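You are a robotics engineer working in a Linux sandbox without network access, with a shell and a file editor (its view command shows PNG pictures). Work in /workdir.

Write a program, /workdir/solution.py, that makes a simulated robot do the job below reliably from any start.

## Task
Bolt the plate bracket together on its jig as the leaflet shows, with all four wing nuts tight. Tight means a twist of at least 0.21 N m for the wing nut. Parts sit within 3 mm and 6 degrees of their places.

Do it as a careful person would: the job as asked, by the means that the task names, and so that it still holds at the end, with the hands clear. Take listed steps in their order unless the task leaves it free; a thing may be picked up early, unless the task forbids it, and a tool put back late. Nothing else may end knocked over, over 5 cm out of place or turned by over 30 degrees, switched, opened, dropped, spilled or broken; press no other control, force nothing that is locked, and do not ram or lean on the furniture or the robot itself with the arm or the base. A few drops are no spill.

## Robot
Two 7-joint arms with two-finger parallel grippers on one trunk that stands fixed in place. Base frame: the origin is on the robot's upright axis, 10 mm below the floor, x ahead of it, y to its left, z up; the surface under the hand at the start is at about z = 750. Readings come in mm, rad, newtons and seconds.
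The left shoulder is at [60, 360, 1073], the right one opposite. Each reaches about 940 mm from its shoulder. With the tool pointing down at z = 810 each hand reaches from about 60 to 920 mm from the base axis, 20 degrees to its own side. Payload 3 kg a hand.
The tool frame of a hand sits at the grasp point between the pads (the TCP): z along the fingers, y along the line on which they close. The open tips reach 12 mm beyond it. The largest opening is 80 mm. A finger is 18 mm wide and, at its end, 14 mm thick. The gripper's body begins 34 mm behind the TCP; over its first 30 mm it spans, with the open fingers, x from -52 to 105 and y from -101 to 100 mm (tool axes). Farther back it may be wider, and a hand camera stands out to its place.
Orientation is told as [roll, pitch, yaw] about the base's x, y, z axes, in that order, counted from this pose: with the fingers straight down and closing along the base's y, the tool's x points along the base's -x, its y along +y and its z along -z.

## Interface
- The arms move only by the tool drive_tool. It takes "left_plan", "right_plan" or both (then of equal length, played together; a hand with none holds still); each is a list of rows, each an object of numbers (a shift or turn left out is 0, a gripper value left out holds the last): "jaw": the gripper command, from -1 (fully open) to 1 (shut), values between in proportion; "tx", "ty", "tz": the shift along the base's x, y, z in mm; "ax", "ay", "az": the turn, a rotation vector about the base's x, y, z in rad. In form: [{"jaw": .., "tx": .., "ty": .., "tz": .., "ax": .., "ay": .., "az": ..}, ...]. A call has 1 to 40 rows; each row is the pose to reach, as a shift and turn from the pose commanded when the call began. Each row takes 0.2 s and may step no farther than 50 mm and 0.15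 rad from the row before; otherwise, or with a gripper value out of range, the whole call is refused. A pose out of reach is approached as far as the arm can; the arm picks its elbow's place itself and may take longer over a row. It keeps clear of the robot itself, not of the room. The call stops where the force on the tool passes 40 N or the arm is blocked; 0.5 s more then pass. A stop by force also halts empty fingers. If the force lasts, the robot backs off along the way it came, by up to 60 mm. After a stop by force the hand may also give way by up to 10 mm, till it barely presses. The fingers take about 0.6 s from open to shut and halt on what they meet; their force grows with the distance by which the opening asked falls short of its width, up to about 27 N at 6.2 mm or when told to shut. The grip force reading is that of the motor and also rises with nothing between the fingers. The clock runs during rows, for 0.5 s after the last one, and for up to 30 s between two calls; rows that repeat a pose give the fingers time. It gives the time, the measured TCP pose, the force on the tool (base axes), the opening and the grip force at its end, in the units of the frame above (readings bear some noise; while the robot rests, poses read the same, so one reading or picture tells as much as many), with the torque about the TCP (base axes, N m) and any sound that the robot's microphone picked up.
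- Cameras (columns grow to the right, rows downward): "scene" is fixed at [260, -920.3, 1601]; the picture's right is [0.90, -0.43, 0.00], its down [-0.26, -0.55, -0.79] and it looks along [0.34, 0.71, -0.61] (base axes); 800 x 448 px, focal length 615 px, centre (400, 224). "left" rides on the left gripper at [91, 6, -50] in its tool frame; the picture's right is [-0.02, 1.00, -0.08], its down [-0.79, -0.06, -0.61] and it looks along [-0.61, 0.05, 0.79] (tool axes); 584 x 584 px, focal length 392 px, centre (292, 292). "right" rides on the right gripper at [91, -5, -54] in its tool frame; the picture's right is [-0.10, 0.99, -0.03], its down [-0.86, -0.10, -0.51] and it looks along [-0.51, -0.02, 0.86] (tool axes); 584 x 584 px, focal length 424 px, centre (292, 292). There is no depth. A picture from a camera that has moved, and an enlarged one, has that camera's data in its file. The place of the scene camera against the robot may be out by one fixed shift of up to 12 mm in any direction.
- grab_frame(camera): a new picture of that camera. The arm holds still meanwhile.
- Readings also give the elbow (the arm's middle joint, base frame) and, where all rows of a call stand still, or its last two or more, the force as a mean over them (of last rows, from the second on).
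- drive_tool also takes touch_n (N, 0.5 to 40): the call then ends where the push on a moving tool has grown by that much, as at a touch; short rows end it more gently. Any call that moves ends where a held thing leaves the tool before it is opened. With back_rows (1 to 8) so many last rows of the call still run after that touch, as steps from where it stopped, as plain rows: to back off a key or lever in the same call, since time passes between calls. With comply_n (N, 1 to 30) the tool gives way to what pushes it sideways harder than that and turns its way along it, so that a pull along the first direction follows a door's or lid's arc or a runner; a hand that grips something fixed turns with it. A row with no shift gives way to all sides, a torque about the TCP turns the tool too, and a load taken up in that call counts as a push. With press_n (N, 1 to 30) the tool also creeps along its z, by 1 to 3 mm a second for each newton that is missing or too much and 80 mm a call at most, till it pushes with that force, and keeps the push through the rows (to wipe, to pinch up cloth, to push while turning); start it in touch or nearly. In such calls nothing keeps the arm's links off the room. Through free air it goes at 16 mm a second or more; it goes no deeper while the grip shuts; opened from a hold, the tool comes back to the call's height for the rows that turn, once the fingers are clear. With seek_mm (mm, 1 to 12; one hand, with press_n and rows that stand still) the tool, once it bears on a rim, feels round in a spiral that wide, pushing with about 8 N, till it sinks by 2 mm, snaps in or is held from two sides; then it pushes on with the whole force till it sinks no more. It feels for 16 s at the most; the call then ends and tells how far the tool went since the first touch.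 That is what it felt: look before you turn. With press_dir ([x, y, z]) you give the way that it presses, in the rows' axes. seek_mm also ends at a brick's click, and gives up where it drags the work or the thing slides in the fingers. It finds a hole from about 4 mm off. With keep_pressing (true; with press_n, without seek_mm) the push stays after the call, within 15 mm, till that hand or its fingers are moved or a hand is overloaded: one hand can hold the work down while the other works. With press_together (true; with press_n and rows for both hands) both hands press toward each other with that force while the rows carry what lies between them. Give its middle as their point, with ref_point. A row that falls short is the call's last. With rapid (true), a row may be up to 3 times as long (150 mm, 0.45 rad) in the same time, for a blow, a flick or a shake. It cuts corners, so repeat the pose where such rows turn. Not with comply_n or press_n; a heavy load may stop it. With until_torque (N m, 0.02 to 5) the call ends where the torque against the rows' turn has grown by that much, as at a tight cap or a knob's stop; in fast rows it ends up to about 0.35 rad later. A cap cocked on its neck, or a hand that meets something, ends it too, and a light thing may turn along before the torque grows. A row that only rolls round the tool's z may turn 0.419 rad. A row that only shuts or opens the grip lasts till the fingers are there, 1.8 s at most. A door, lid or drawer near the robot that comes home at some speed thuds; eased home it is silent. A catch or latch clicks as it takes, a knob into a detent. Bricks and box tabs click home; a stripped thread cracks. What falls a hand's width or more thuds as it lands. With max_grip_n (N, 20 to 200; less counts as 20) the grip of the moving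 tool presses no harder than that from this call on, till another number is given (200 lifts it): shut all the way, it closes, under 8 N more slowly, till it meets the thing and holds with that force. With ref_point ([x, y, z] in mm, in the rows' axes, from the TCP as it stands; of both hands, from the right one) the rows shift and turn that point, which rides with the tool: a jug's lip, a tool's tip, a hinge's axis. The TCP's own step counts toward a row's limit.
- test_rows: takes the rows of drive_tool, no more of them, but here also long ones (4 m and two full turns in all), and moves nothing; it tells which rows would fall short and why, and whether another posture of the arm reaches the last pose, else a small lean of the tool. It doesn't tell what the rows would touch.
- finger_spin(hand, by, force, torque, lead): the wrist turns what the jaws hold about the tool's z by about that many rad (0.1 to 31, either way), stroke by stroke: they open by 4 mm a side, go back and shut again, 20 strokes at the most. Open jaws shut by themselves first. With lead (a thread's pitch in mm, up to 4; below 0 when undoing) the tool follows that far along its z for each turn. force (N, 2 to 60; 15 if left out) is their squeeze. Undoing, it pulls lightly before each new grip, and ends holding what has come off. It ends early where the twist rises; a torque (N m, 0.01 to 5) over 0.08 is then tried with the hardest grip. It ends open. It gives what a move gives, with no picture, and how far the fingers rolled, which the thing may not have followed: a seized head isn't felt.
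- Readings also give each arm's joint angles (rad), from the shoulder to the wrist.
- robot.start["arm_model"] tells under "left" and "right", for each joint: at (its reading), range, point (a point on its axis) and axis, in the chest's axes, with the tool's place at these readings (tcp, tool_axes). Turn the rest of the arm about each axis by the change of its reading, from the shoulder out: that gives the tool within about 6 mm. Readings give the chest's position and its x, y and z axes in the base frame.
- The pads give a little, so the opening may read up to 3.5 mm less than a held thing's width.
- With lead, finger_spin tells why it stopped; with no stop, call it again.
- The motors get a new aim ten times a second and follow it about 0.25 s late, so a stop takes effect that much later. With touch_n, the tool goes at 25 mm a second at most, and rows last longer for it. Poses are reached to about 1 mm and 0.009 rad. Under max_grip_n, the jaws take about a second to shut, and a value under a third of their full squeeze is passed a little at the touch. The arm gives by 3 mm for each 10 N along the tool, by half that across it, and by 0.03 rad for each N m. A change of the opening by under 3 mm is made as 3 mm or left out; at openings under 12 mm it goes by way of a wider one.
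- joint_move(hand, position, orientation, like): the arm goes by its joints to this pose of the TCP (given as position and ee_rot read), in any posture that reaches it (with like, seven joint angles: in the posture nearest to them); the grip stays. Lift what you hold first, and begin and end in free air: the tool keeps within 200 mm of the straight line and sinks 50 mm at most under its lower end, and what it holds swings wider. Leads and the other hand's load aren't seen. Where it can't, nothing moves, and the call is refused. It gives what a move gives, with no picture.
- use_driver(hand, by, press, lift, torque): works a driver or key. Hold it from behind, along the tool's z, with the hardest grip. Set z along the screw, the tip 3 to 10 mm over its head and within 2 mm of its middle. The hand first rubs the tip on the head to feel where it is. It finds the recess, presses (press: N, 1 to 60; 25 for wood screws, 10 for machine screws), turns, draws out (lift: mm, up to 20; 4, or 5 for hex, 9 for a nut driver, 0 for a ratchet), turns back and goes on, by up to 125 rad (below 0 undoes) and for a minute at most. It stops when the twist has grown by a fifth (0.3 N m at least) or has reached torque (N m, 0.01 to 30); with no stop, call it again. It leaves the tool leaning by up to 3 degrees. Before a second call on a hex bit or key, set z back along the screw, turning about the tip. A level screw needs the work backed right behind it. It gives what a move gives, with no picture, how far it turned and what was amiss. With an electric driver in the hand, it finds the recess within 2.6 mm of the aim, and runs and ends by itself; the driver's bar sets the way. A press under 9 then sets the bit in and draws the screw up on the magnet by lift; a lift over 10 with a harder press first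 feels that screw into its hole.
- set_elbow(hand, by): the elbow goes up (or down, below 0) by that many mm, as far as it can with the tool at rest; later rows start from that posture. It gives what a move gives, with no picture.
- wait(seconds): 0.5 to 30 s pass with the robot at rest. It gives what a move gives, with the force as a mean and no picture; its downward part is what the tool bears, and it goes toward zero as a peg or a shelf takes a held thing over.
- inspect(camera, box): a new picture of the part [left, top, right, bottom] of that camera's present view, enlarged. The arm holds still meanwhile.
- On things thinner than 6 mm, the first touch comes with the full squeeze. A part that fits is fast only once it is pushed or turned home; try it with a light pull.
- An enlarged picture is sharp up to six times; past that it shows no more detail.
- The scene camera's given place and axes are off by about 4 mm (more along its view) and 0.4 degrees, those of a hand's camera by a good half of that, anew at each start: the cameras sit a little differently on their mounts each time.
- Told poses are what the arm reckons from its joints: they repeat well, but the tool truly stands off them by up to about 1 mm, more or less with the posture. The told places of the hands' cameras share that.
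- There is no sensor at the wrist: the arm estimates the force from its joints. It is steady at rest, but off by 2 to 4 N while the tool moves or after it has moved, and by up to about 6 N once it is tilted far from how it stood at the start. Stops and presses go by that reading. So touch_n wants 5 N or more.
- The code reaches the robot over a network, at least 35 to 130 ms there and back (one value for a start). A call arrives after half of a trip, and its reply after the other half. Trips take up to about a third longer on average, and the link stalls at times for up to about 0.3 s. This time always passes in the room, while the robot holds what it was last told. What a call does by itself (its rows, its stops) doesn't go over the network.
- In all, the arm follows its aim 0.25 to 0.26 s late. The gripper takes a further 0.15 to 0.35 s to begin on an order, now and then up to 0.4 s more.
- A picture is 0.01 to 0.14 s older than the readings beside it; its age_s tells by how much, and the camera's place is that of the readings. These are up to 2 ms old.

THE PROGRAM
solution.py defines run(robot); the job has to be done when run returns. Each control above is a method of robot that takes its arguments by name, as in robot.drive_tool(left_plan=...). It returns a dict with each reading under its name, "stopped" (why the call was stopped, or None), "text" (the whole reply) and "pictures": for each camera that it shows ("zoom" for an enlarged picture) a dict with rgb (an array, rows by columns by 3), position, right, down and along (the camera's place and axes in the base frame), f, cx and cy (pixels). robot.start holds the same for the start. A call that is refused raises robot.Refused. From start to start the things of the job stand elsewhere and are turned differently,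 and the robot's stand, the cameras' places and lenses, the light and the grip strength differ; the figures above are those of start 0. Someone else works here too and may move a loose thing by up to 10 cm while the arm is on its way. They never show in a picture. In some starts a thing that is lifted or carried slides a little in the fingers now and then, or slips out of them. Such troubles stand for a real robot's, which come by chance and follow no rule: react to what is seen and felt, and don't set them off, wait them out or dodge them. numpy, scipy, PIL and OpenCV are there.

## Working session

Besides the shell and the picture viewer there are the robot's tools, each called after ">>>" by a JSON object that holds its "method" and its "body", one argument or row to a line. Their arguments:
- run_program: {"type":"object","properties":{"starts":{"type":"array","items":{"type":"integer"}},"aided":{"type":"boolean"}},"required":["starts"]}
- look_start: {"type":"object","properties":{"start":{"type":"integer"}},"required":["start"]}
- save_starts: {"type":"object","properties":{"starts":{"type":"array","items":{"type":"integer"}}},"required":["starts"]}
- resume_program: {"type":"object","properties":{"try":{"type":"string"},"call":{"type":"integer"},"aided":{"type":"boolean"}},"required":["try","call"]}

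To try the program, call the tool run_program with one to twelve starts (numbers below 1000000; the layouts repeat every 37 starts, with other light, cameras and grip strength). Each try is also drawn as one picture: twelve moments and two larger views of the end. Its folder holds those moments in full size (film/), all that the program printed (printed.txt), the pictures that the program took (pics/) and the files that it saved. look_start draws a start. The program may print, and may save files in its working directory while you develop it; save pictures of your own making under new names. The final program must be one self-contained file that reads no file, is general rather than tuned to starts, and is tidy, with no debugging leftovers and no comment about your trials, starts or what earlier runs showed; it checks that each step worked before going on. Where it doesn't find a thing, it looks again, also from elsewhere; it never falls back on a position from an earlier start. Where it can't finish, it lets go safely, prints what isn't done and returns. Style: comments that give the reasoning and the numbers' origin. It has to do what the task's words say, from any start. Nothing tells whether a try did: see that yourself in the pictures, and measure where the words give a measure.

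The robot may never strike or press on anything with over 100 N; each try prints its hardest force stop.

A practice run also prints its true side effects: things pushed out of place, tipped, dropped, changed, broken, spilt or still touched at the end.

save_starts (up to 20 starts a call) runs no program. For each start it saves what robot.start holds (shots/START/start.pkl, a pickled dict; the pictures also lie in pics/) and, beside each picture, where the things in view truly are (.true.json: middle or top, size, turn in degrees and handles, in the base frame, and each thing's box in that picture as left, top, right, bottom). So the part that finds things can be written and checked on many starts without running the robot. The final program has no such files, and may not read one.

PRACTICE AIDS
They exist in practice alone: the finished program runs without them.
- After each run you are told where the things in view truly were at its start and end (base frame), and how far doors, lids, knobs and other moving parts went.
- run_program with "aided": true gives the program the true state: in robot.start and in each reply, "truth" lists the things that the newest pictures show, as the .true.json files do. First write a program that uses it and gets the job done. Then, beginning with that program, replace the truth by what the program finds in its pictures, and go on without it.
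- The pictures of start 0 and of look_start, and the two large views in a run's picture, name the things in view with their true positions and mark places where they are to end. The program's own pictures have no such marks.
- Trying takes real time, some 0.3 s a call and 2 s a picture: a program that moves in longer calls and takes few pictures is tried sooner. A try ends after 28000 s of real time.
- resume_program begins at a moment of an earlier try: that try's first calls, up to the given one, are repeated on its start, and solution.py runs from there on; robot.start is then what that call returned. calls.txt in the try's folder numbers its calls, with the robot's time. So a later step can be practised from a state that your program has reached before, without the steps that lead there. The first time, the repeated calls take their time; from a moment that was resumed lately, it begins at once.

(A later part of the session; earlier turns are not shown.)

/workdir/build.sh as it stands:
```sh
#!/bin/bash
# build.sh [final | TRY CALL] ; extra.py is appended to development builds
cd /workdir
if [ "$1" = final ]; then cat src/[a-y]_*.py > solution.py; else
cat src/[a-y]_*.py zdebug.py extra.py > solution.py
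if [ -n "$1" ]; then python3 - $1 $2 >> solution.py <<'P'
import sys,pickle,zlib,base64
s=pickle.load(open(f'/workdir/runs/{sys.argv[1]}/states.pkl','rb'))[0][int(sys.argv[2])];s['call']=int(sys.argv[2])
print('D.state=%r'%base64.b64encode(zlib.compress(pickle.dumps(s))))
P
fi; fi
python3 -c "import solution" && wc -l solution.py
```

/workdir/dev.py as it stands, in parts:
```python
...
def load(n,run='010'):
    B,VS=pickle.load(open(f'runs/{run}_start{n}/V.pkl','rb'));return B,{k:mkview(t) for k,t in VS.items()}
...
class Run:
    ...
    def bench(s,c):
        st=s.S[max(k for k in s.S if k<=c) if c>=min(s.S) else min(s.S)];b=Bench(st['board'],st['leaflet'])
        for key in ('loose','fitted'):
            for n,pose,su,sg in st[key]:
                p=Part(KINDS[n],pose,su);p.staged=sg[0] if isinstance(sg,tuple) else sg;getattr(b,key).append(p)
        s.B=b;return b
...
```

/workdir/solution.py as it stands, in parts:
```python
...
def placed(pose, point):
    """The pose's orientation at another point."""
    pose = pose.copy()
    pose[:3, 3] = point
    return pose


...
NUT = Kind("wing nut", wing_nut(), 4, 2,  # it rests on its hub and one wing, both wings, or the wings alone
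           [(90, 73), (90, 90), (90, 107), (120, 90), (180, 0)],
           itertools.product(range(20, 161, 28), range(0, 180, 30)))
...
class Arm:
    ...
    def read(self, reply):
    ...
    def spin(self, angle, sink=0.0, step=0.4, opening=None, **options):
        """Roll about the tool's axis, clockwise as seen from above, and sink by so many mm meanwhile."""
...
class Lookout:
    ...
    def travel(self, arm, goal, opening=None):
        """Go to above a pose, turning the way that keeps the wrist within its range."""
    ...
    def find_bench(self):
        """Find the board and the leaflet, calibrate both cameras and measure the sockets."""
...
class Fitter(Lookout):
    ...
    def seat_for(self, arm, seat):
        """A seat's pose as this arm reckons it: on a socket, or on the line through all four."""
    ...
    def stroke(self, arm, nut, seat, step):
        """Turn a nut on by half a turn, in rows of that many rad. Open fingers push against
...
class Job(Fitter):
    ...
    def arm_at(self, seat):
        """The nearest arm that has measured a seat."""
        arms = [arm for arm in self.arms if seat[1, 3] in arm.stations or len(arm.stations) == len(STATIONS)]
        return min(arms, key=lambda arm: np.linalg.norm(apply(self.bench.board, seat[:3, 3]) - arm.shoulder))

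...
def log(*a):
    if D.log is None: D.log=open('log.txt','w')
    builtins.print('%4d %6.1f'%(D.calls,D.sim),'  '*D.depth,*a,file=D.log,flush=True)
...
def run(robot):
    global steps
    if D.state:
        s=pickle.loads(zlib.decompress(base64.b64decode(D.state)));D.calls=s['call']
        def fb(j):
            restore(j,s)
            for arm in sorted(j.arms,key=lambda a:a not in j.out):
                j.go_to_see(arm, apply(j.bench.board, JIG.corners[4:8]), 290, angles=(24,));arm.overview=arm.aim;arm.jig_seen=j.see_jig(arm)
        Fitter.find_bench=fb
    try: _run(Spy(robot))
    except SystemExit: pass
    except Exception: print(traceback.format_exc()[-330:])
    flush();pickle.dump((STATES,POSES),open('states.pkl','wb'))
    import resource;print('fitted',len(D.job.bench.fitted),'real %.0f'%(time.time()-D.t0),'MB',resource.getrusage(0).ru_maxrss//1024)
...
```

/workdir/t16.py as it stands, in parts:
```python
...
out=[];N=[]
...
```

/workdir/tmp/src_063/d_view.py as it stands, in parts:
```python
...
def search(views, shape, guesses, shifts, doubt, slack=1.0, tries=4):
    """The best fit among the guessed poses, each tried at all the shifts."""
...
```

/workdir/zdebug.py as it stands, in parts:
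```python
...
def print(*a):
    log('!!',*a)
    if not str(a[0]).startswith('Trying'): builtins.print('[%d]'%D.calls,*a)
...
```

>>> {"method": "run_program", "body": {
  "starts": [412,416,419,421,422,423,425,426]
}}

```text
start 412: the program ran to its end; ended at 1687 s after 850 calls; force stops 0; side effects: none; picture: runs/064_start412/film.png
truly, at the start (base frame, mm): slim bracket plate middle [570.0, 254.0, 763.0], turned 88.0 degrees; grey felt liner middle [668.0, 454.0, 764.0], turned 172.0 degrees; slim bracket plate middle [674.0, 557.0, 763.0], turned -1.0 degrees; long bolt middle [632.0, 258.0, 767.0], turned 102.0 degrees; white spacer middle [475.0, -91.0, 756.0], turned 141.0 degrees; wide washer middle [613.0, 82.0, 759.0], turned -64.0 degrees; long bolt middle [632.0, 234.0, 767.0], turned -107.0 degrees; white spacer middle [769.0, -34.0, 756.0], turned 137.0 degrees; wide washer middle [612.0, 25.0, 759.0], turned 106.0 degrees; long bolt middle [794.0, -151.0, 758.0], turned -14.0 degrees; white spacer middle [471.0, -54.0, 756.0], turned 32.0 degrees; wide washer middle [609.0, -33.0, 759.0], turned -110.0 degrees; long bolt middle [634.0, 114.0, 767.0], turned 141.0 degrees; white spacer middle [482.0, -30.0, 756.0], turned -167.0 degrees; wide washer middle [606.0, -91.0, 759.0], turned 74.0 degrees; wing nut middle [490.0, 218.0, 754.0], turned -116.0 degrees
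truly, at the end (base frame, mm): slim bracket plate middle [704.0, 248.0, 771.0], turned 88.0 degrees; grey felt liner middle [704.0, 248.0, 775.0], turned 88.0 degrees; slim bracket plate middle [704.0, 248.0, 795.0], turned -92.0 degrees; long bolt middle [701.0, 158.0, 785.0], turned 79.0 degrees; wide washer middle [701.0, 158.0, 797.0], turned -62.0 degrees; long bolt middle [703.0, 218.0, 785.0], turned -163.0 degrees; white spacer middle [707.0, 338.0, 786.0], turned 161.0 degrees; wide washer middle [703.0, 218.0, 797.0], turned 125.0 degrees; long bolt middle [708.0, 338.0, 785.0], turned 17.0 degrees; long bolt middle [706.0, 278.0, 785.0], turned 76.0 degrees; wide washer middle [707.0, 338.0, 797.0], turned 113.0 degrees; wing nut middle [703.0, 218.0, 806.0], turned -125.0 degrees; wing nut middle [701.0, 158.0, 806.0], turned -135.0 degrees; wing nut middle [705.0, 278.0, 806.0], turned -160.0 degrees; wing nut middle [708.0, 338.0, 806.0], turned -136.0 degrees; mailer left front ear middle [494.0, -663.0, 740.0], turned to -0.0 degrees (shut 90.0, open 0.0)
truly, parts that move: mailer left front ear turns from 90 (shut) to 0 (open) degrees: -0 at the start, -0 to -0 on the way, -0 at the end
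[847] The bracket is bolted together, with all four wing nuts tight.
[850] fitted 19 real 2628 MB 440

start 416: the program ran to its end; ended at 2027 s after 970 calls; force stops 0; side effects: none; picture: runs/064_start416/film.png
truly, at the start (base frame, mm): slim bracket plate middle [573.0, 93.0, 757.0], turned 90.0 degrees; grey felt liner middle [672.0, 289.0, 758.0], turned -19.0 degrees; slim bracket plate middle [672.0, 402.0, 757.0], turned 175.0 degrees; long bolt middle [811.0, -234.0, 761.0], turned -168.0 degrees; white spacer middle [483.0, -255.0, 749.0], turned -128.0 degrees; wide washer middle [622.0, -78.0, 752.0], turned -115.0 degrees; long bolt middle [496.0, -199.0, 761.0], turned 122.0 degrees; white spacer middle [796.0, 90.0, 749.0], turned -102.0 degrees; wide washer middle [622.0, -136.0, 752.0], turned 84.0 degrees; long bolt middle [703.0, -255.0, 761.0], turned -116.0 degrees; white spacer middle [492.0, -145.0, 749.0], turned 95.0 degrees; wide washer middle [622.0, -194.0, 752.0], turned 80.0 degrees; long bolt middle [772.0, -21.0, 761.0], turned -137.0 degrees; white spacer middle [529.0, -45.0, 749.0], turned 45.0 degrees; wide washer middle [622.0, -252.0, 752.0], turned -91.0 degrees; wing nut middle [793.0, 17.0, 748.0], turned 166.0 degrees
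truly, at the end (base frame, mm): slim bracket plate middle [708.0, 93.0, 765.0], turned 90.0 degrees; grey felt liner middle [707.0, 93.0, 769.0], turned -90.0 degrees; slim bracket plate middle [708.0, 93.0, 789.0], turned 90.0 degrees; long bolt middle [708.0, 182.0, 779.0], turned 138.0 degrees; white spacer middle [708.0, 183.0, 779.0], turned -90.0 degrees; long bolt middle [708.0, 122.0, 779.0], turned -163.0 degrees; wide washer middle [708.0, 183.0, 791.0], turned -56.0 degrees; wing nut middle [708.0, 182.0, 800.0], turned -132.0 degrees; wing nut middle [708.0, 2.0, 800.0], turned 179.0 degrees; wing nut middle [708.0, 122.0, 800.0], turned -162.0 degrees; wing nut middle [708.0, 62.0, 800.0], turned -140.0 degrees; label middle [651.0, -622.0, 807.0], turned -90.0 degrees; label feeder middle [691.0, -623.0, 770.0], turned -90.0 degrees; mailer left inner wall middle [615.0, -748.0, 734.0], turned to 0.0 degrees (shut 90.0, open 0.0); mailer left front ear middle [528.0, -827.0, 734.0], turned to -0.0 degrees (shut 90.0, open 0.0); mailer left wall top middle [614.0, -782.0, 734.0], turned to 0.0 degrees (shut 90.0, open 0.0)
truly, parts that move: mailer left inner wall turns from 90 (shut) to 0 (open) degrees: 0 at the start, 0 to 0 on the way, 0 at the end; mailer left front ear turns from 90 (shut) to 0 (open) degrees: -0 at the start, -0 to -0 on the way, -0 at the end; mailer left wall top turns from 90 (shut) to 0 (open) degrees: 0 at the start, 0 to 0 on the way, 0 at the end
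[968] The bracket is bolted together, with all four wing nuts tight.
[970] fitted 19 real 2970 MB 442

start 419: the program ran to its end; ended at 1651 s after 835 calls; force stops 0; side effects: none; picture: runs/064_start419/film.png
truly, at the start (base frame, mm): slim bracket plate middle [499.0, 268.0, 770.0], turned -84.0 degrees; grey felt liner middle [570.0, 477.0, 771.0], turned -17.0 degrees; slim bracket plate middle [567.0, 585.0, 770.0], turned -173.0 degrees; long bolt middle [408.0, 198.0, 765.0], turned 147.0 degrees; white spacer middle [701.0, 86.0, 763.0], turned 61.0 degrees; wide washer middle [565.0, 104.0, 766.0], turned -88.0 degrees; long bolt middle [656.0, -81.0, 774.0], turned -151.0 degrees; white spacer middle [688.0, 40.0, 763.0], turned -120.0 degrees; wide washer middle [571.0, 46.0, 766.0], turned -96.0 degrees; long bolt middle [714.0, 267.0, 774.0], turned 139.0 degrees; white spacer middle [730.0, 23.0, 763.0], turned 71.0 degrees; wide washer middle [576.0, -12.0, 766.0], turned 90.0 degrees; long bolt middle [624.0, -36.0, 774.0], turned -4.0 degrees; white spacer middle [746.0, -87.0, 763.0], turned 135.0 degrees; wide washer middle [582.0, -69.0, 766.0], turned -100.0 degrees; wing nut middle [523.0, -109.0, 761.0], turned -48.0 degrees
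truly, at the end (base frame, mm): slim bracket plate middle [633.0, 281.0, 778.0], turned -85.0 degrees; grey felt liner middle [633.0, 281.0, 782.0], turned -84.0 degrees; slim bracket plate middle [632.0, 282.0, 802.0], turned 96.0 degrees; long bolt middle [624.0, 371.0, 792.0], turned 83.0 degrees; long bolt middle [642.0, 192.0, 792.0], turned 143.0 degrees; wide washer middle [630.0, 311.0, 804.0], turned 126.0 degrees; white spacer middle [624.0, 371.0, 793.0], turned 155.0 degrees; wide washer middle [624.0, 371.0, 804.0], turned -54.0 degrees; wing nut middle [636.0, 251.0, 813.0], turned -123.0 degrees; wing nut middle [624.0, 371.0, 813.0], turned -109.0 degrees; wing nut middle [630.0, 311.0, 813.0], turned -118.0 degrees; wing nut middle [642.0, 192.0, 813.0], turned -155.0 degrees; mailer left front ear middle [546.0, -651.0, 747.0], turned to -0.0 degrees (shut 90.0, open 0.0); label middle [648.0, -436.0, 821.0], turned -84.0 degrees; mailer left inner wall middle [625.0, -564.0, 747.0], turned to 0.0 degrees (shut 90.0, open 0.0); mailer left wall top middle [628.0, -598.0, 747.0], turned to 0.0 degrees (shut 90.0, open 0.0)
truly, parts that move: mailer left front ear turns from 90 (shut) to 0 (open) degrees: -0 at the start, -0 to -0 on the way, -0 at the end; mailer left inner wall turns from 90 (shut) to 0 (open) degrees: 0 at the start, 0 to 0 on the way, 0 at the end; mailer left wall top turns from 90 (shut) to 0 (open) degrees: 0 at the start, 0 to 0 on the way, 0 at the end
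[833] The bracket is bolted together, with all four wing nuts tight.
[835] fitted 19 real 2538 MB 451

start 421: the program ran to its end; ended at 1922 s after 919 calls; force stops 0; side effects: none; picture: runs/064_start421/film.png
truly, at the start (base frame, mm): slim bracket plate middle [524.0, 26.0, 760.0], turned -96.0 degrees; grey felt liner middle [639.0, 216.0, 761.0], turned 164.0 degrees; slim bracket plate middle [658.0, 319.0, 760.0], turned -28.0 degrees; long bolt middle [583.0, -123.0, 764.0], turned -116.0 degrees; white spacer middle [724.0, -216.0, 752.0], turned 5.0 degrees; wide washer middle [554.0, -148.0, 755.0], turned -68.0 degrees; long bolt middle [749.0, 11.0, 764.0], turned -62.0 degrees; white spacer middle [583.0, 7.0, 752.0], turned -47.0 degrees; wide washer middle [546.0, -206.0, 755.0], turned 91.0 degrees; long bolt middle [437.0, -288.0, 764.0], turned 22.0 degrees; white spacer middle [501.0, -97.0, 752.0], turned 92.0 degrees; wide washer middle [540.0, -264.0, 755.0], turned -114.0 degrees; long bolt middle [692.0, -396.0, 755.0], turned 151.0 degrees; white spacer middle [748.0, -47.0, 752.0], turned 49.0 degrees; wide washer middle [533.0, -321.0, 755.0], turned -116.0 degrees; wing nut middle [537.0, 179.0, 751.0], turned -126.0 degrees
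truly, at the end (base frame, mm): slim bracket plate middle [659.0, 10.0, 768.0], turned -97.0 degrees; grey felt liner middle [658.0, 10.0, 771.0], turned 84.0 degrees; slim bracket plate middle [658.0, 10.0, 791.0], turned -97.0 degrees; long bolt middle [647.0, -79.0, 782.0], turned -168.0 degrees; long bolt middle [655.0, -20.0, 782.0], turned -110.0 degrees; white spacer middle [648.0, -79.0, 782.0], turned -52.0 degrees; long bolt middle [669.0, 100.0, 782.0], turned -47.0 degrees; white spacer middle [655.0, -20.0, 782.0], turned 113.0 degrees; white spacer middle [669.0, 100.0, 782.0], turned 55.0 degrees; wide washer middle [669.0, 100.0, 794.0], turned -82.0 degrees; wing nut middle [647.0, -79.0, 803.0], turned 157.0 degrees; wing nut middle [655.0, -20.0, 803.0], turned 163.0 degrees; wing nut middle [662.0, 40.0, 803.0], turned -160.0 degrees; wing nut middle [669.0, 100.0, 803.0], turned -153.0 degrees; label middle [519.0, -693.0, 810.0], turned -97.0 degrees; label feeder middle [559.0, -698.0, 773.0], turned -97.0 degrees
[917] The bracket is bolted together, with all four wing nuts tight.
[919] fitted 19 real 2853 MB 443

start 422: the program ran to its end; ended at 1704 s after 880 calls; force stops 0; side effects: none; picture: runs/064_start422/film.png
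truly, at the start (base frame, mm): slim bracket plate middle [449.0, 202.0, 756.0], turned 85.0 degrees; grey felt liner middle [567.0, 395.0, 757.0], turned -179.0 degrees; slim bracket plate middle [572.0, 499.0, 756.0], turned -22.0 degrees; long bolt middle [414.0, -39.0, 760.0], turned 175.0 degrees; white spacer middle [529.0, -187.0, 748.0], turned 40.0 degrees; wide washer middle [484.0, 28.0, 751.0], turned -82.0 degrees; long bolt middle [364.0, 167.0, 760.0], turned 23.0 degrees; white spacer middle [646.0, -152.0, 748.0], turned -144.0 degrees; wide washer middle [478.0, -30.0, 751.0], turned -112.0 degrees; long bolt middle [436.0, 25.0, 760.0], turned -126.0 degrees; white spacer middle [673.0, 87.0, 748.0], turned -120.0 degrees; wide washer middle [472.0, -88.0, 751.0], turned 89.0 degrees; long bolt middle [424.0, -91.0, 760.0], turned -93.0 degrees; white spacer middle [337.0, -63.0, 748.0], turned 91.0 degrees; wide washer middle [466.0, -146.0, 751.0], turned 84.0 degrees; wing nut middle [361.0, 97.0, 747.0], turned 16.0 degrees
truly, at the end (base frame, mm): slim bracket plate middle [585.0, 188.0, 764.0], turned 84.0 degrees; grey felt liner middle [585.0, 188.0, 768.0], turned 84.0 degrees; slim bracket plate middle [586.0, 189.0, 788.0], turned -95.0 degrees; white spacer middle [577.0, 99.0, 778.0], turned -124.0 degrees; wide washer middle [594.0, 278.0, 790.0], turned -79.0 degrees; white spacer middle [594.0, 278.0, 778.0], turned -111.0 degrees; long bolt middle [595.0, 278.0, 778.0], turned -167.0 degrees; wing nut middle [582.0, 158.0, 799.0], turned -146.0 degrees; wing nut middle [595.0, 278.0, 799.0], turned 14.0 degrees; wing nut middle [589.0, 218.0, 799.0], turned -155.0 degrees; wing nut middle [576.0, 99.0, 799.0], turned 5.0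 degrees; label middle [459.0, -518.0, 807.0], turned -96.0 degrees; label feeder middle [500.0, -522.0, 769.0], turned -96.0 degrees; mailer left inner wall middle [411.0, -639.0, 733.0], turned to 0.0 degrees (shut 90.0, open 0.0); mailer left wall top middle [408.0, -673.0, 733.0], turned to 0.0 degrees (shut 90.0, open 0.0); mailer left outer wall middle [404.0, -708.0, 733.0], turned to -0.0 degrees (shut 90.0, open 0.0)
truly, parts that move: mailer left inner wall turns from 90 (shut) to 0 (open) degrees: 0 at the start, 0 to 0 on the way, 0 at the end; mailer left wall top turns from 90 (shut) to 0 (open) degrees: 0 at the start, 0 to 0 on the way, 0 at the end; mailer left outer wall turns from 90 (shut) to 0 (open) degrees: -0 at the start, -0 to -0 on the way, -0 at the end
[878] The bracket is bolted together, with all four wing nuts tight.
[880] fitted 19 real 2516 MB 439

start 423: the program ran to its end; ended at 1722 s after 872 calls; force stops 0; side effects: none; picture: runs/064_start423/film.png
truly, at the start (base frame, mm): slim bracket plate middle [573.0, 159.0, 757.0], turned 88.0 degrees; grey felt liner middle [674.0, 359.0, 758.0], turned 173.0 degrees; slim bracket plate middle [681.0, 467.0, 757.0], turned -22.0 degrees; long bolt middle [712.0, -183.0, 761.0], turned -26.0 degrees; white spacer middle [562.0, 8.0, 750.0], turned -72.0 degrees; long bolt middle [774.0, -112.0, 761.0], turned 56.0 degrees; white spacer middle [789.0, -74.0, 750.0], turned -131.0 degrees; long bolt middle [683.0, -169.0, 761.0], turned 77.0 degrees; white spacer middle [735.0, 10.0, 750.0], turned 149.0 degrees; wide washer middle [613.0, -129.0, 752.0], turned -98.0 degrees; long bolt middle [491.0, -109.0, 761.0], turned 97.0 degrees; white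 spacer middle [782.0, 39.0, 750.0], turned -120.0 degrees; wide washer middle [611.0, -187.0, 752.0], turned -102.0 degrees; wing nut middle [496.0, 162.0, 748.0], turned 66.0 degrees; wing nut middle [812.0, -47.0, 739.0], turned -82.0 degrees; wing nut middle [489.0, 39.0, 748.0], turned -15.0 degrees
truly, at the end (base frame, mm): slim bracket plate middle [708.0, 154.0, 765.0], turned 88.0 degrees; grey felt liner middle [707.0, 153.0, 769.0], turned 89.0 degrees; slim bracket plate middle [707.0, 154.0, 789.0], turned -92.0 degrees; white spacer middle [705.0, 64.0, 779.0], turned -61.0 degrees; long bolt middle [711.0, 244.0, 779.0], turned 16.0 degrees; white spacer middle [707.0, 124.0, 779.0], turned 164.0 degrees; white spacer middle [708.0, 184.0, 779.0], turned -106.0 degrees; wide washer middle [710.0, 244.0, 791.0], turned -61.0 degrees; wing nut middle [705.0, 64.0, 800.0], turned 179.0 degrees; wing nut middle [711.0, 244.0, 800.0], turned -141.0 degrees; wing nut middle [707.0, 124.0, 800.0], turned -139.0 degrees; wing nut middle [709.0, 184.0, 800.0], turned -141.0 degrees; label middle [629.0, -559.0, 808.0], turned -92.0 degrees; mailer left inner wall middle [590.0, -683.0, 734.0], turned to 0.0 degrees (shut 90.0, open 0.0); label feeder middle [670.0, -560.0, 770.0], turned -92.0 degrees; mailer left front ear middle [500.0, -760.0, 734.0], turned to -0.0 degrees (shut 90.0, open 0.0)
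truly, parts that move: mailer left inner wall turns from 90 (shut) to 0 (open) degrees: 0 at the start, 0 to 0 on the way, 0 at the end; mailer left front ear turns from 90 (shut) to 0 (open) degrees: -0 at the start, -0 to -0 on the way, -0 at the end
[870] The bracket is bolted together, with all four wing nuts tight.
[872] fitted 19 real 2622 MB 447

start 425: the program ran to its end; ended at 2258 s after 1095 calls; force stops 0; side effects: none; picture: runs/064_start425/film.png
truly, at the start (base frame, mm): slim bracket plate middle [612.0, 158.0, 755.0], turned 85.0 degrees; grey felt liner middle [728.0, 348.0, 756.0], turned 176.0 degrees; slim bracket plate middle [730.0, 459.0, 755.0], turned -8.0 degrees; long bolt middle [532.0, 176.0, 759.0], turned 127.0 degrees; white spacer middle [542.0, -116.0, 748.0], turned -149.0 degrees; wide washer middle [646.0, -16.0, 751.0], turned 75.0 degrees; long bolt middle [747.0, -233.0, 759.0], turned 106.0 degrees; white spacer middle [524.0, 98.0, 748.0], turned -173.0 degrees; wide washer middle [641.0, -74.0, 751.0], turned -108.0 degrees; long bolt middle [514.0, -78.0, 759.0], turned 89.0 degrees; white spacer middle [576.0, -219.0, 748.0], turned -44.0 degrees; wide washer middle [634.0, -131.0, 751.0], turned -90.0 degrees; long bolt middle [558.0, -169.0, 759.0], turned -2.0 degrees; white spacer middle [798.0, -177.0, 748.0], turned -128.0 degrees; wide washer middle [629.0, -189.0, 751.0], turned 93.0 degrees; wing nut middle [833.0, 84.0, 746.0], turned 38.0 degrees
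truly, at the end (base frame, mm): slim bracket plate middle [746.0, 146.0, 763.0], turned 85.0 degrees; grey felt liner middle [746.0, 146.0, 767.0], turned 85.0 degrees; slim bracket plate middle [746.0, 145.0, 787.0], turned -95.0 degrees; long bolt middle [738.0, 56.0, 777.0], turned 74.0 degrees; wide washer middle [743.0, 115.0, 790.0], turned 80.0 degrees; long bolt middle [755.0, 235.0, 777.0], turned 73.0 degrees; white spacer middle [738.0, 56.0, 778.0], turned -172.0 degrees; wide washer middle [749.0, 175.0, 790.0], turned -78.0 degrees; white spacer middle [754.0, 235.0, 778.0], turned -80.0 degrees; wide washer middle [754.0, 235.0, 790.0], turned 108.0 degrees; wing nut middle [755.0, 235.0, 799.0], turned -161.0 degrees; wing nut middle [738.0, 56.0, 799.0], turned -129.0 degrees; wing nut middle [749.0, 175.0, 799.0], turned 25.0 degrees; wing nut middle [743.0, 116.0, 799.0], turned 178.0 degrees; label middle [625.0, -561.0, 806.0], turned -95.0 degrees; mailer left inner wall middle [519.0, -685.0, 732.0], turned to 0.0 degrees (shut 90.0, open 0.0)
truly, parts that move: mailer left inner wall turns from 90 (shut) to 0 (open) degrees: 0 at the start, 0 to 0 on the way, 0 at the end
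[1093] The bracket is bolted together, with all four wing nuts tight.
[1095] fitted 19 real 3281 MB 453

start 426: the program ran to its end; ended at 1765 s after 890 calls; force stops 0; side effects: none; picture: runs/064_start426/film.png
truly, at the start (base frame, mm): slim bracket plate middle [507.0, 191.0, 758.0], turned 90.0 degrees; grey felt liner middle [603.0, 386.0, 759.0], turned 174.0 degrees; slim bracket plate middle [605.0, 498.0, 758.0], turned -165.0 degrees; long bolt middle [432.0, 56.0, 762.0], turned -131.0 degrees; white spacer middle [683.0, -124.0, 751.0], turned 27.0 degrees; wide washer middle [558.0, 18.0, 754.0], turned -105.0 degrees; long bolt middle [592.0, -128.0, 762.0], turned -161.0 degrees; white spacer middle [654.0, -155.0, 751.0], turned -158.0 degrees; wide washer middle [558.0, -40.0, 754.0], turned 101.0 degrees; long bolt middle [598.0, 47.0, 762.0], turned 32.0 degrees; white spacer middle [615.0, -38.0, 751.0], turned -145.0 degrees; wide washer middle [556.0, -98.0, 754.0], turned 92.0 degrees; long bolt middle [699.0, 46.0, 762.0], turned 18.0 degrees; white spacer middle [603.0, -162.0, 751.0], turned 101.0 degrees; wide washer middle [556.0, -156.0, 754.0], turned 87.0 degrees; wing nut middle [477.0, 336.0, 749.0], turned -130.0 degrees
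truly, at the end (base frame, mm): slim bracket plate middle [644.0, 187.0, 766.0], turned 90.0 degrees; grey felt liner middle [645.0, 187.0, 770.0], turned 90.0 degrees; slim bracket plate middle [644.0, 187.0, 790.0], turned 90.0 degrees; long bolt middle [646.0, 277.0, 780.0], turned 136.0 degrees; wide washer middle [645.0, 277.0, 792.0], turned 120.0 degrees; wing nut middle [646.0, 277.0, 801.0], turned -168.0 degrees; wing nut middle [644.0, 157.0, 801.0], turned -169.0 degrees; wing nut middle [645.0, 217.0, 801.0], turned -154.0 degrees; wing nut middle [643.0, 97.0, 801.0], turned -167.0 degrees; label middle [583.0, -527.0, 809.0], turned -91.0 degrees; mailer left inner wall middle [546.0, -653.0, 735.0], turned to 0.0 degrees (shut 90.0, open 0.0); label feeder middle [623.0, -527.0, 771.0], turned -91.0 degrees; mailer left wall top middle [546.0, -687.0, 735.0], turned to 0.0 degrees (shut 90.0, open 0.0); mailer left front ear middle [459.0, -731.0, 735.0], turned to -0.0 degrees (shut 90.0, open 0.0); mailer left outer wall middle [546.0, -722.0, 735.0], turned to -0.0 degrees (shut 90.0, open 0.0); mailer left back ear middle [632.0, -733.0, 735.0], turned to 0.0 degrees (shut 90.0, open 0.0)
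truly, parts that move: mailer left inner wall turns from 90 (shut) to 0 (open) degrees: 0 at the start, 0 to 0 on the way, 0 at the end; mailer left wall top turns from 90 (shut) to 0 (open) degrees: 0 at the start, 0 to 0 on the way, 0 at the end; mailer left front ear turns from 90 (shut) to 0 (open) degrees: -0 at the start, -0 to -0 on the way, -0 at the end; mailer left outer wall turns from 90 (shut) to 0 (open) degrees: -0 at the start, -0 to -0 on the way, -0 at the end; mailer left back ear turns from 90 (shut) to 0 (open) degrees: 0 at the start, 0 to 0 on the way, 0 at the end
[888] The bracket is bolted together, with all four wing nuts tight.
[890] fitted 19 real 2814 MB 445
```

```bash
cd /workdir && ./sb 064 | cut -c1-600; python3 - <<'E'
import pickle
for n in (419,425):
    S=pickle.load(open(f'/workdir/runs/064_start{n}/states.pkl','rb'))[0];print(sorted(S)[-6:])
E
W=120 ./lg 064 419 800 835 | tail -22
```

```text
== 412: #19 847 DONE; 850 fitted 19; 
== 416: #7 299 the spacer didn't go down onto its seat.; #19 968 DONE; 970 fitted 19; 
== 419: #19 833 DONE; 835 fitted 19; 
== 421: #19 917 DONE; 919 fitted 19; 
== 422: #19 878 DONE; 880 fitted 19; 
== 423: #19 870 DONE; 872 fitted 19; 
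== 425: #1 117 the bolt has slid in the fingers.; 143 SLIP; #2 186 the bolt has slid in the fingers.; #11 426 the washer didn't go down onto its seat.; #15 542 SLIP; #17 714 SLIP; #19 1093 DONE; 1095 fitted 19; 
== 426: #9 291 the spacer didn't go down onto its seat.; #19 888 DONE; 890 fitted 19; 
[642, 696, 700, 728, 756, 787]
[863, 919, 923, 966, 1001, 1033]
802 . {'until_torque': 0.45} F [-1.0, -0.3, 0.2] T [-0.05, -0.24, 0.04] w 14.2 at [-0.1 89.0 73.36] 
803 stroke -> False seen ['[-0.2 88.8 51.82] t0.7 y33.5'] [0.93] now [0.1 89.0 50.9 ] t0.1 y-146.5
807 . {'until_torque': 0.45} F [0.0, -1.2, 1.4] T [0.08, -0.11, -0.06] w 14.1 at [0.2 89.8 72.96] 
808 stroke -> False seen ['[-0.2 88.4 51.31] t0.4 y44.5'] [0.83] now [0.1 89.0 50.4 ] t0.1 y-135.5
813 . {'until_torque': 0.45} F [1.1, -1.8, 1.2] T [-0.07, -0.11, 0.04] w 11.0 at [0.0 89.0 72.86] ['stopped in row 11 (l
816 . {} F [-0.1, -1.5, -0.1] T [0.06, -0.2, 0.54] w 8.6 at [0.2 88.8 72.96] ['stopped in row 3 (left hand): the held th
817 stroke -> True seen ['[-0.1 88.6 50.79] t0.4 y47.3'] [0.79] now [0.1 89.0 49.96] t0.1 y-111.3
817 check_stack 
821 measure -> left [-0.1 -90.9 50.59] t0.6 y20.0 [0.83]
825 measure -> left [-0.0 -30.9 50.37] t0.3 y-128.7 [0.82]
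829 measure -> left [0.0 29. 50.47] t0.2 y-123.9 [0.81]
833 measure -> left [0.1 89.0 50.43] t0.4 y-114.4 [0.83]
833 !! The bracket is bolted together, with all four wing nuts tight.
835 !! fitted 19 real 2538 MB 451
```

```bash
cd /workdir && cat > extra.py <<'E'
def probe(arm,end,step):
    T=lambda: np.mean([(arm.read(arm.robot.wait(seconds=0.5)),arm.torque[2])[1] for _ in range(6)])
    t0=(T()+T())/2;arm.spin(0.3);out=[]
    for k in range(25):
        arm.spin(0.05);t=T()-t0;out.append('%.2f'%t)
        if t>0.28: break
    log('PROBE',' '.join(out),'again %.2f'%((T()+T())/2-t0))
    return True
def yaws(j,arm):
    r=arm.robot.grab_frame(camera=arm.side)
    log('YAWS',sorted((round(t['centre'][1]),t['yaw']) for t in r['truth'] if t['name']=='wing nut'))
def work(j):
    j.find_bench();Fitter.wrench=staticmethod(probe)
    for nut in [p for p in j.bench.fitted if p.kind is NUT]:
        arm=j.arm_at(nut.seat);j.travel(arm,arm.overview,70);yaws(j,arm)
        nut.pose=placed(nut.pose,j.seat_for(arm,nut.seat)[:3,3])
        j.stroke(arm,nut,j.seat_for(arm,nut.seat),0.3)
    j.travel(arm,arm.overview,70);yaws(j,arm)
Job.work=work
E
./build.sh 064_start419 787; sed -i "s/D.calls=s\['call'\]/D.calls=833/" solution.py; cat >> solution.py <<'E'
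_rs=restore
def restore(j,s):
    _rs(j,s)
    for a in j.arms: a.aim=a.pose
E
```

```text
2394 solution.py
```

>>> {"method": "resume_program", "body": {
  "try": "064_start419",
  "call": 833,
  "aided": true
}}

```text
start 419: the program ran to its end; ended at 2089 s after 365 calls; force stops 0; side effects: none; picture: runs/065_start419/film.png
truly, at the start (base frame, mm): slim bracket plate middle [499.0, 268.0, 770.0], turned -84.0 degrees; grey felt liner middle [570.0, 477.0, 771.0], turned -17.0 degrees; slim bracket plate middle [567.0, 585.0, 770.0], turned -173.0 degrees; long bolt middle [408.0, 198.0, 765.0], turned 147.0 degrees; white spacer middle [701.0, 86.0, 763.0], turned 61.0 degrees; wide washer middle [565.0, 104.0, 766.0], turned -88.0 degrees; long bolt middle [656.0, -81.0, 774.0], turned -151.0 degrees; white spacer middle [688.0, 40.0, 763.0], turned -120.0 degrees; wide washer middle [571.0, 46.0, 766.0], turned -96.0 degrees; long bolt middle [714.0, 267.0, 774.0], turned 139.0 degrees; white spacer middle [730.0, 23.0, 763.0], turned 71.0 degrees; wide washer middle [576.0, -12.0, 766.0], turned 90.0 degrees; long bolt middle [624.0, -36.0, 774.0], turned -4.0 degrees; white spacer middle [746.0, -87.0, 763.0], turned 135.0 degrees; wide washer middle [582.0, -69.0, 766.0], turned -100.0 degrees; wing nut middle [523.0, -109.0, 761.0], turned -48.0 degrees
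truly, at the end (base frame, mm): slim bracket plate middle [633.0, 281.0, 778.0], turned -85.0 degrees; grey felt liner middle [633.0, 281.0, 782.0], turned -84.0 degrees; slim bracket plate middle [632.0, 282.0, 802.0], turned 96.0 degrees; long bolt middle [625.0, 371.0, 792.0], turned 83.0 degrees; wide washer middle [642.0, 192.0, 804.0], turned -63.0 degrees; long bolt middle [630.0, 311.0, 792.0], turned -157.0 degrees; wide washer middle [636.0, 252.0, 804.0], turned -70.0 degrees; wide washer middle [630.0, 311.0, 804.0], turned 125.0 degrees; white spacer middle [624.0, 371.0, 793.0], turned 155.0 degrees; wide washer middle [624.0, 371.0, 804.0], turned -54.0 degrees; wing nut middle [636.0, 252.0, 813.0], turned -133.0 degrees; wing nut middle [625.0, 371.0, 813.0], turned -112.0 degrees; wing nut middle [630.0, 311.0, 813.0], turned -142.0 degrees; wing nut middle [641.0, 192.0, 813.0], turned -161.0 degrees; mailer left front ear middle [546.0, -651.0, 747.0], turned to -0.0 degrees (shut 90.0, open 0.0); label middle [648.0, -436.0, 821.0], turned -84.0 degrees
truly, parts that move: mailer left front ear turns from 90 (shut) to 0 (open) degrees: -0 at the start, -0 to -0 on the way, -0 at the end
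[1196] The bracket is bolted together, with all four wing nuts tight.
[1198] fitted 19 real 2487 MB 293
```

```bash
cd /workdir && grep -E "PROBE|YAWS" runs/065_start419/log.txt; grep -E "stroke -> True" -B4 runs/064_start419/log.txt | sed 's/  */ /g' | cut -c1-200; grep -c wait runs/065_start419/log.txt;  grep wait runs/065_start419/log.txt | sed 's/  */ /g' | awk '{printf "%s %s%s; ", $1,$14,$16} END {print ""}' | cut -c1-3500
```

```text
 844 1674.0  YAWS [(251, -123.0)]
 915 1755.3    PROBE 0.10 -0.01 0.07 0.04 -0.00 0.58 again 0.03
 918 1760.1  YAWS [(252, -123.0)]
1003 1858.2    PROBE 0.07 0.03 0.08 0.06 0.06 0.18 0.25 0.51 again 0.20
1006 1863.7  YAWS [(251, -133.0)]
1119 1993.0    PROBE 0.02 0.13 0.14 0.26 0.15 0.24 0.13 0.23 0.11 0.07 -0.01 0.42 again 0.09
1122 1998.4  YAWS [(251, -133.0)]
1193 2079.3    PROBE -0.02 0.06 0.04 0.09 -0.01 0.40 again 0.36
1196 2083.7  YAWS [(252, -133.0)]
 721 1440.6 . drive_tool {'until_torque': 0.45} F [-0.5, -0.6, 0.2] T [-0.01, -0.2, -0.05] w 14.1 at [ 0.43 -31.14 73.54] 
 722 1442.0 stroke -> False seen ['[ 0.39 -31.44 50.91] t0.2 y33.7'] [0.71] now [ -0.12 -31.37 50.32] t0.1 y-146.3 (0.3s)
 725 1446.9 settle_at -> [ 0.16 0.17 -0.35] [ 0.05 -0.04 -0.04] (0.0s)
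 726 1450.5 . drive_tool {'until_torque': 0.45} F [0.8, -0.9, -0.6] T [0.01, -0.02, 0.08] w 14.2 at [ 0.28 -30.63 73.64] ['stopped in row 13 (left hand): the torque grew by the amount asked; the comma
 728 1453.7 stroke -> True seen ['[ 0.1 -31.13 50.72] t0.6 y46.4'] [0.8] now [ -0.12 -31.37 49.82] t0.1 y-134.8 (0.3s)
--
 748 1491.7 . drive_tool {'until_torque': 0.45} F [-0.7, -2.0, -0.7] T [0.06, -0.13, 0.22] w 14.2 at [-0.49 28.53 72.8 ] 
 749 1493.1 stroke -> False seen ['[ 0.37 28.66 51.12] t0.8 y49.1'] [0.87] now [ 0.2 28.94 50.24] t0.1 y-130.9 (0.2s)
 752 1497.9 settle_at -> [-0.26 -0.09 0.24] [0.16 0. 0.48] (0.0s)
 753 1501.0 . drive_tool {'until_torque': 0.45} F [-0.3, -0.3, 3.1] T [-0.23, -0.26, 0.37] w 12.8 at [ 0.06 29.08 72.8 ] ['stopped in row 12 (left hand): the torque grew by the amount asked; the comma
 756 1504.8 stroke -> True seen ['[ 0.27 28.88 50.5 ] t0.2 y39.7'] [0.87] now [ 0.2 28.94 49.75] t0.1 y-136.1 (0.2s)
--
 781 1552.7 . drive_tool {'until_torque': 0.45} F [-0.1, -1.3, -0.2] T [0.12, -0.17, 0.22] w 14.2 at [ 0.4 -91.23 71.59] 
 782 1554.1 stroke -> False seen ['[ 0.31 -90.93 50.23] t0.5 y36.4'] [0.77] now [ 0.25 -91.2 49.55] t0.1 y-143.6 (0.3s)
 785 1558.8 settle_at -> [ 0.47 0.18 -0.17] [-0. -0.41 0.49] (0.0s)
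 786 1560.3 . drive_tool {'until_torque': 0.45} F [0.9, -1.9, 0.7] T [0.13, 0.01, 0.61] w 13.6 at [ -0.22 -91.46 72.49] ['stopped in row 5 (left hand): the torque grew by the amount asked; the command
 787 1561.7 stroke -> True seen ['[ 1.23 -90.84 49.79] t0.4 y39.4'] [0.79] now [ 0.25 -91.2 49.47] t0.1 y9.7 (0.3s)
--
 808 1603.5 stroke -> False seen ['[-0.29 88.45 51.31] t0.4 y44.5'] [0.83] now [ 0.19 89.06 50.4 ] t0.1 y-135.5 (0.3s)
 812 1609.4 settle_at -> [-0.5 0.34 0.65] [ 0.09 -0.07 0.74] (0.0s)
 813 1613.0 . drive_tool {'until_torque': 0.45} F [1.1, -1.8, 1.2] T [-0.07, -0.11, 0.04] w 11.0 at [ 0.08 89.06 72.86] ['stopped in row 11 (left hand): the torque grew by the amount asked; the comman
 816 1617.2 . drive_tool {} F [-0.1, -1.5, -0.1] T [0.06, -0.2, 0.54] w 8.6 at [ 0.26 88.84 72.96] ['stopped in row 3 (left hand): the held thing left the tool; the commanded pose is now the measured 
 817 1618.5 stroke -> True seen ['[-0.13 88.62 50.79] t0.4 y47.3'] [0.79] now [ 0.19 89.06 49.96] t0.1 y-111.3 (0.3s)
288
849 -0.15]70.1; 850 -0.15]70.1; 851 -0.14]70.1; 852 -0.14]70.1; 853 -0.14]70.1; 854 -0.13]70.1; 855 -0.15]70.1; 856 -0.13]70.1; 857 -0.13]70.1; 858 -0.14]70.1; 859 -0.13]70.1; 860 -0.16]70.1; 863 -0.19]70.1; 864 -0.21]70.1; 865 -0.19]70.1; 866 -0.2]70.1; 867 -0.2]70.1; 868 -0.2]70.1; 870 -0.2]70.1; 871 -0.2]70.1; 872 -0.2]70.1; 873 -0.2]70.1; 874 -0.2]70.1; 875 -0.17]70.1; 877 -0.21]70.1; 878 -0.18]70.1; 879 -0.18]70.1; 880 -0.2]70.1; 881 -0.19]70.1; 882 -0.2]70.1; 884 -0.21]70.1; 885 -0.21]70.1; 886 -0.19]70.1; 887 -0.19]70.1; 888 -0.2]70.1; 889 -0.2]70.1; 891 -0.2]70.1; 892 -0.2]70.1; 893 -0.22]70.1; 894 -0.2]70.1; 895 -0.21]70.1; 896 -0.21]70.1; 898 -0.21]70.1; 899 -0.2]70.1; 900 -0.21]70.1; 901 -0.18]70.1; 902 -0.19]70.1; 903 -0.2]70.1; 904 -0.2]70.1; 905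 -0.19]70.1; 906 -0.18]70.1; 907 -0.24]70.1; 908 -0.2]70.1; 909 -0.19]70.1; 910 -0.2]70.1; 911 -0.2]70.1; 912 -0.2]70.1; 913 -0.21]70.1; 914 -0.2]70.1; 915 -0.19]70.1; 923 -0.19]70.1; 924 -0.21]70.1; 925 -0.19]70.1; 926 -0.19]70.1; 927 -0.19]70.1; 928 -0.19]70.1; 929 -0.2]70.1; 930 -0.18]70.1; 931 -0.2]70.1; 932 -0.2]70.1; 933 -0.2]70.1; 934 -0.18]70.1; 937 -0.2]70.1; 938 -0.19]70.1; 939 -0.19]70.1; 940 -0.18]70.1; 941 -0.18]70.1; 942 -0.19]70.1; 944 -0.2]70.1; 945 -0.19]70.1; 946 -0.2]70.1; 947 -0.19]70.1; 948 -0.19]70.1; 949 -0.18]70.1; 951 -0.16]70.1; 952 -0.17]70.1; 953 -0.18]70.1; 954 -0.17]70.1; 955 -0.18]70.1; 956 -0.19]70.1; 958 -0.17]70.1; 959 -0.14]70.1; 960 -0.18]70.1; 961 -0.16]70.1; 962 -0.17]70.1; 963 -0.16]70.1; 965 -0.15]70.1; 966 -0.16]70.1; 967 -0.16]70.1; 968 -0.17]70.1; 969 -0.17]70.1; 970 -0.17]70.1; 972 -0.18]70.1; 973 -0.16]70.1; 974 -0.17]70.1; 975 -0.16]70.1; 976 -0.19]70.1; 977 -0.17]70.1; 979 -0.16]70.1; 980 -0.17]70.1; 981 -0.16]70.1; 982 -0.17]70.1; 983 -0.18]70.1; 984 -0.17]70.1; 986 -0.18]70.1; 987 -0.17]70.1; 988 -0.15]70.1; 989 -0.18]70.1; 990 -0.15]70.1; 991 -0.17]70.1; 992 -0.16]70.1; 993 -0.17]70.1; 994 -0.19]70.1; 995 -0.19]70.1; 996 -0.18]70.1; 997 -0.17]70.1; 998 -0.16]70.1; 999 -0.17]70.1; 1000 -0.16]70.1; 1001 -0.16]70.1; 1002 -0.17]70.1; 1003 -0.16]70.1; 1011 -0.16]70.1; 1012 -0.17]70.1; 1013 -0.16]70.1; 1014 -0.17]70.1; 1015 -0.16]70.1; 1016 -0.17]70.1; 1017 -0.16]70.1; 1018 -0.16]70.1; 1019 -0.18]70.1; 1020 -0.18]70.1; 1021 -0.15]70.1; 1022 -0.15]70.1; 1025 -0.15]70.1; 1026 -0.15]70.1; 1027 -0.17]70.1; 1028 -0.15]70.1; 1029 -0.16]70.1; 1030 -0.17]70.1; 1032 -0.16]70.1; 1033 -0.17]70.1; 1034 -0.18]70.1; 1035 -0.18]70.1; 1036 -0.16]70.1; 1037 -0.16]70.1; 1039 -0.14]70.1; 1040 -0.16]70.1; 1041 -0.16]70.1; 1042 -0.16]70.1; 1043 -0.15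]70.1; 1044 -0.16]70.1; 1046 -0.16]70.1; 1047 -0.16]70.1; 1048 -0.15]70.1; 1049 -0.16]70.1; 1050 -0.15]70.1; 1051 -0.16]70.1; 1053 -0.15]70.1; 1054 -0.16]70.1; 1055 -0.16]70.1; 1056 -0.16]70.1; 1057 -0.16]70.1; 1058 -0.17]70.1; 1060 -0.17]70.1; 1061 -0.16]70.1; 1062 -0.15]70.1; 1063 -0.16]70.1; 1064 -0.16]70.1; 1065 -0.17]70.1; 1067 -0.16]70.1; 1068 -0.16]70.1; 1069 -0.17]70.1; 1070 -0.16]70.1; 1071 -0.16]70.1; 1072 -0.18]70.1; 1074 -0.17]70.1; 1075 -0.17]70.1; 1076 -0.16]70.1; 1077 -0.17]70.1; 1078 -0.16]70.1; 1079 -0.15]70.1; 1081 -0.15]70.1; 1082 -0.15]70.1; 1083 -0.14]70.1; 1084 -0.15]70.1; 1085 -0.16]70.1; 1086 -0.13]70.1; 1088 -0.17]70.1; 1089 -0.14]70.1; 1090 -0.15]70.1; 1091 -0.16]70.1; 1092 -0.16]70.1; 1093 -0.17]70.1; 1095 -0.18]70.1; 1096 -0.14]70.1; 1097 -0.17]70.1; 1098 -0.18]70.1; 1099 -0.17]70.1; 1100 -0.16]70.1; 1102 -0.16]70.1; 1103 -0.17]70.1; 1104 -0.16]70.1; 1105 -0.18]70.1; 1106 -0.17]70.1; 110
```

```bash
cd /workdir && python3 - <<'E'
import re
L={}
for l in open('runs/065_start419/log.txt'):
    m=re.search(r'^\s*(\d+).*wait.*F \[(.*?)\] T \[(.*?)\] w (\S+)',l)
    if m: L[int(m[1])]=m
print(list(L.values())[0][0])
E
./tr 065 419 1005 1121 | cut -c1-120; ./tr 064 419 750 757 | cut -c1-120
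```

```text
 849 1682.6    . wait {'seconds': 0.5} F [0.6, 1.7, -0.2] T [0.02, 0.18, -0.15] w 70.1
1005 1863.7 l at [-17.6 57.5 300.3] r-65 err [0.4 -0.3 -0.3] [0. 0.3 -0.4] F [0.8 -0.2 0.3] -0.16 w 70.4 
1007 1869.1 l at [0.2 28.6 91. ] r54 err [-0.2 0.2 -0. ] [0.1 0.1 0.2] F [-1.8 -0.1 1.2] 0.07 w 13.6 
1008 1870.3 l at [0.2 28.6 91.1] r54 err [-0.2 0.2 -0.1] [0.1 0.1 0.2] F [-1.6 -0.2 1.1] 0.07 w 13.6 
1010 1872.4 l at [0.2 28.8 71.8] r67 err [-0.2 0. 0.2] [0.1 -0.1 0. ] F [0.3 0.1 1.1] -0.11 w 13.6 
1023 1886.5 l at [0.3 29.1 71.8] r50 err [-0.2 -0.3 0.2] [-0. -0. -0.1] F [0.5 -1.3 -0.3] -0.15 w 13.6 
1024 1887.7 l at [0.2 28.9 71.8] r47 err [-0.2 -0.1 0.2] [-0. -0. -0.4] F [0.3 -0.4 1.1] -0.09 w 13.6 
1031 1895.4 l at [0.1 28.9 71.8] r44 err [-0.1 -0.1 0.2] [-0. -0. -0.3] F [0.7 -1.4 -1.5] 0.01 w 13.6 
1038 1903.1 l at [0.1 28.8 71.6] r41 err [-0.1 0. 0.4] [-0.1 -0.1 -0.2] F [1.2 -2.3 -1.6] 0.02 w 13.6 
1045 1910.7 l at [0. 28.7 71.6] r38 err [0. 0.1 0.4] [-0.1 -0.1 -0.4] F [-0.2 -2.3 -0.4] 0.15 w 13.6 
1052 1918.4 l at [0.1 28.7 72.1] r36 err [-0.1 0.1 -0.1] [-0.1 -0.1 -0.4] F [-0.6 -2. 0.8] 0.04 w 13.8 
1059 1926.7 l at [0.4 28.9 71.9] r33 err [-0.3 -0.2 0.1] [0.1 -0.1 -1. ] F [0.4 -2.2 1.3] 0.64 w 8.6 
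1066 1934.3 l at [0.2 28.8 71.9] r30 err [-0.2 0. 0.1] [0. -0.1 -0.2] F [-1.6 -1.1 0.3] 0.02 w 13.8 
1073 1942.0 l at [0.2 28.9 71.8] r27 err [-0.2 -0.1 0.2] [0. -0.1 -0.1] F [0. -1.5 1.6] 0.12 w 13.8 
1080 1949.6 l at [0.2 28.8 71.8] r24 err [-0.2 0. 0.2] [-0.1 -0.1 -0.2] F [-0.1 -2.1 -0.5] 0.0 w 13.8 
1087 1957.8 l at [0.2 28.8 71.6] r21 err [-0.2 0. 0.4] [0. -0.1 -0.3] F [0.1 -1.6 1.2] -0.04 w 14.1 
1094 1965.4 l at [0.2 28.7 71.7] r18 err [-0.2 0.1 0.3] [0. -0.1 -0.1] F [0.5 -1.4 1.4] -0.13 w 14.1 
1101 1973.6 l at [0.2 28.9 71.6] r16 err [-0.2 -0.1 0.4] [0. -0.1 -1. ] F [0.1 -0.6 0.5] 0.37 w 12.6 
1120 1994.4 l at [0.4 28.7 81.6] r31 err [-0.4 0. 0.4] [0.1 0. -0.1] F [-0.6 -0.5 -2. ] 0.01 w 20.0 
1121 1998.4 l at [-17. 57.2 300.1] r-65 err [-0.2 -0.1 -0.1] [-0. 0.1 -0.2] F [-0.6 -1.5 -0.5] 0.04 w 70.2 
750 1495.8 l at [-0.2 29. 82.5] r59 err [0.2 -0.2 0.2] [0.2 0. 0.4] F [1.1 -0.5 1.7] -0.1 w 14.2 
752 1497.9 l at [0.3 28.8 72. ] r50 err [-0.3 -0.1 0.2] [0.2 0. 0.5] F [0.4 -1.3 3.3] 0.12 w 14.2 
753 1501.0 l at [0.1 29.1 72.8] r-140 err [0. -0.3 -0.6] [-0.2 0.2 -15.6] F [-0.3 -0.3 3.1] 0.37 w 12.8 STOP
754 1502.2 l at [0. 28.6 73. ] r-145 err [0. 0.5 -0.2] [0. -0. -0.4] F [-0.9 -0.7 0.2] 0.23 w 15.0 
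755 1503.4 l at [0. 28.7 73. ] r-151 err [0. 0.4 -0.2] [0. 0. -0.5] F [1.7 -2.3 -0.4] 0.49 w 15.0 
756 1504.8 l at [0. 29. 82.5] r-137 err [0. 0.1 0.3] [0. -0.1 0.5] F [0.5 -2.6 1.1] -0.23 w 20.0 
757 1507.6 l at [0.1 -91.7 91.5] r-69 err [0.1 0.7 -0.4] [-0.2 -0. 0.5] F [-1.9 0.8 1.8] -0.14 w 14.1 
```

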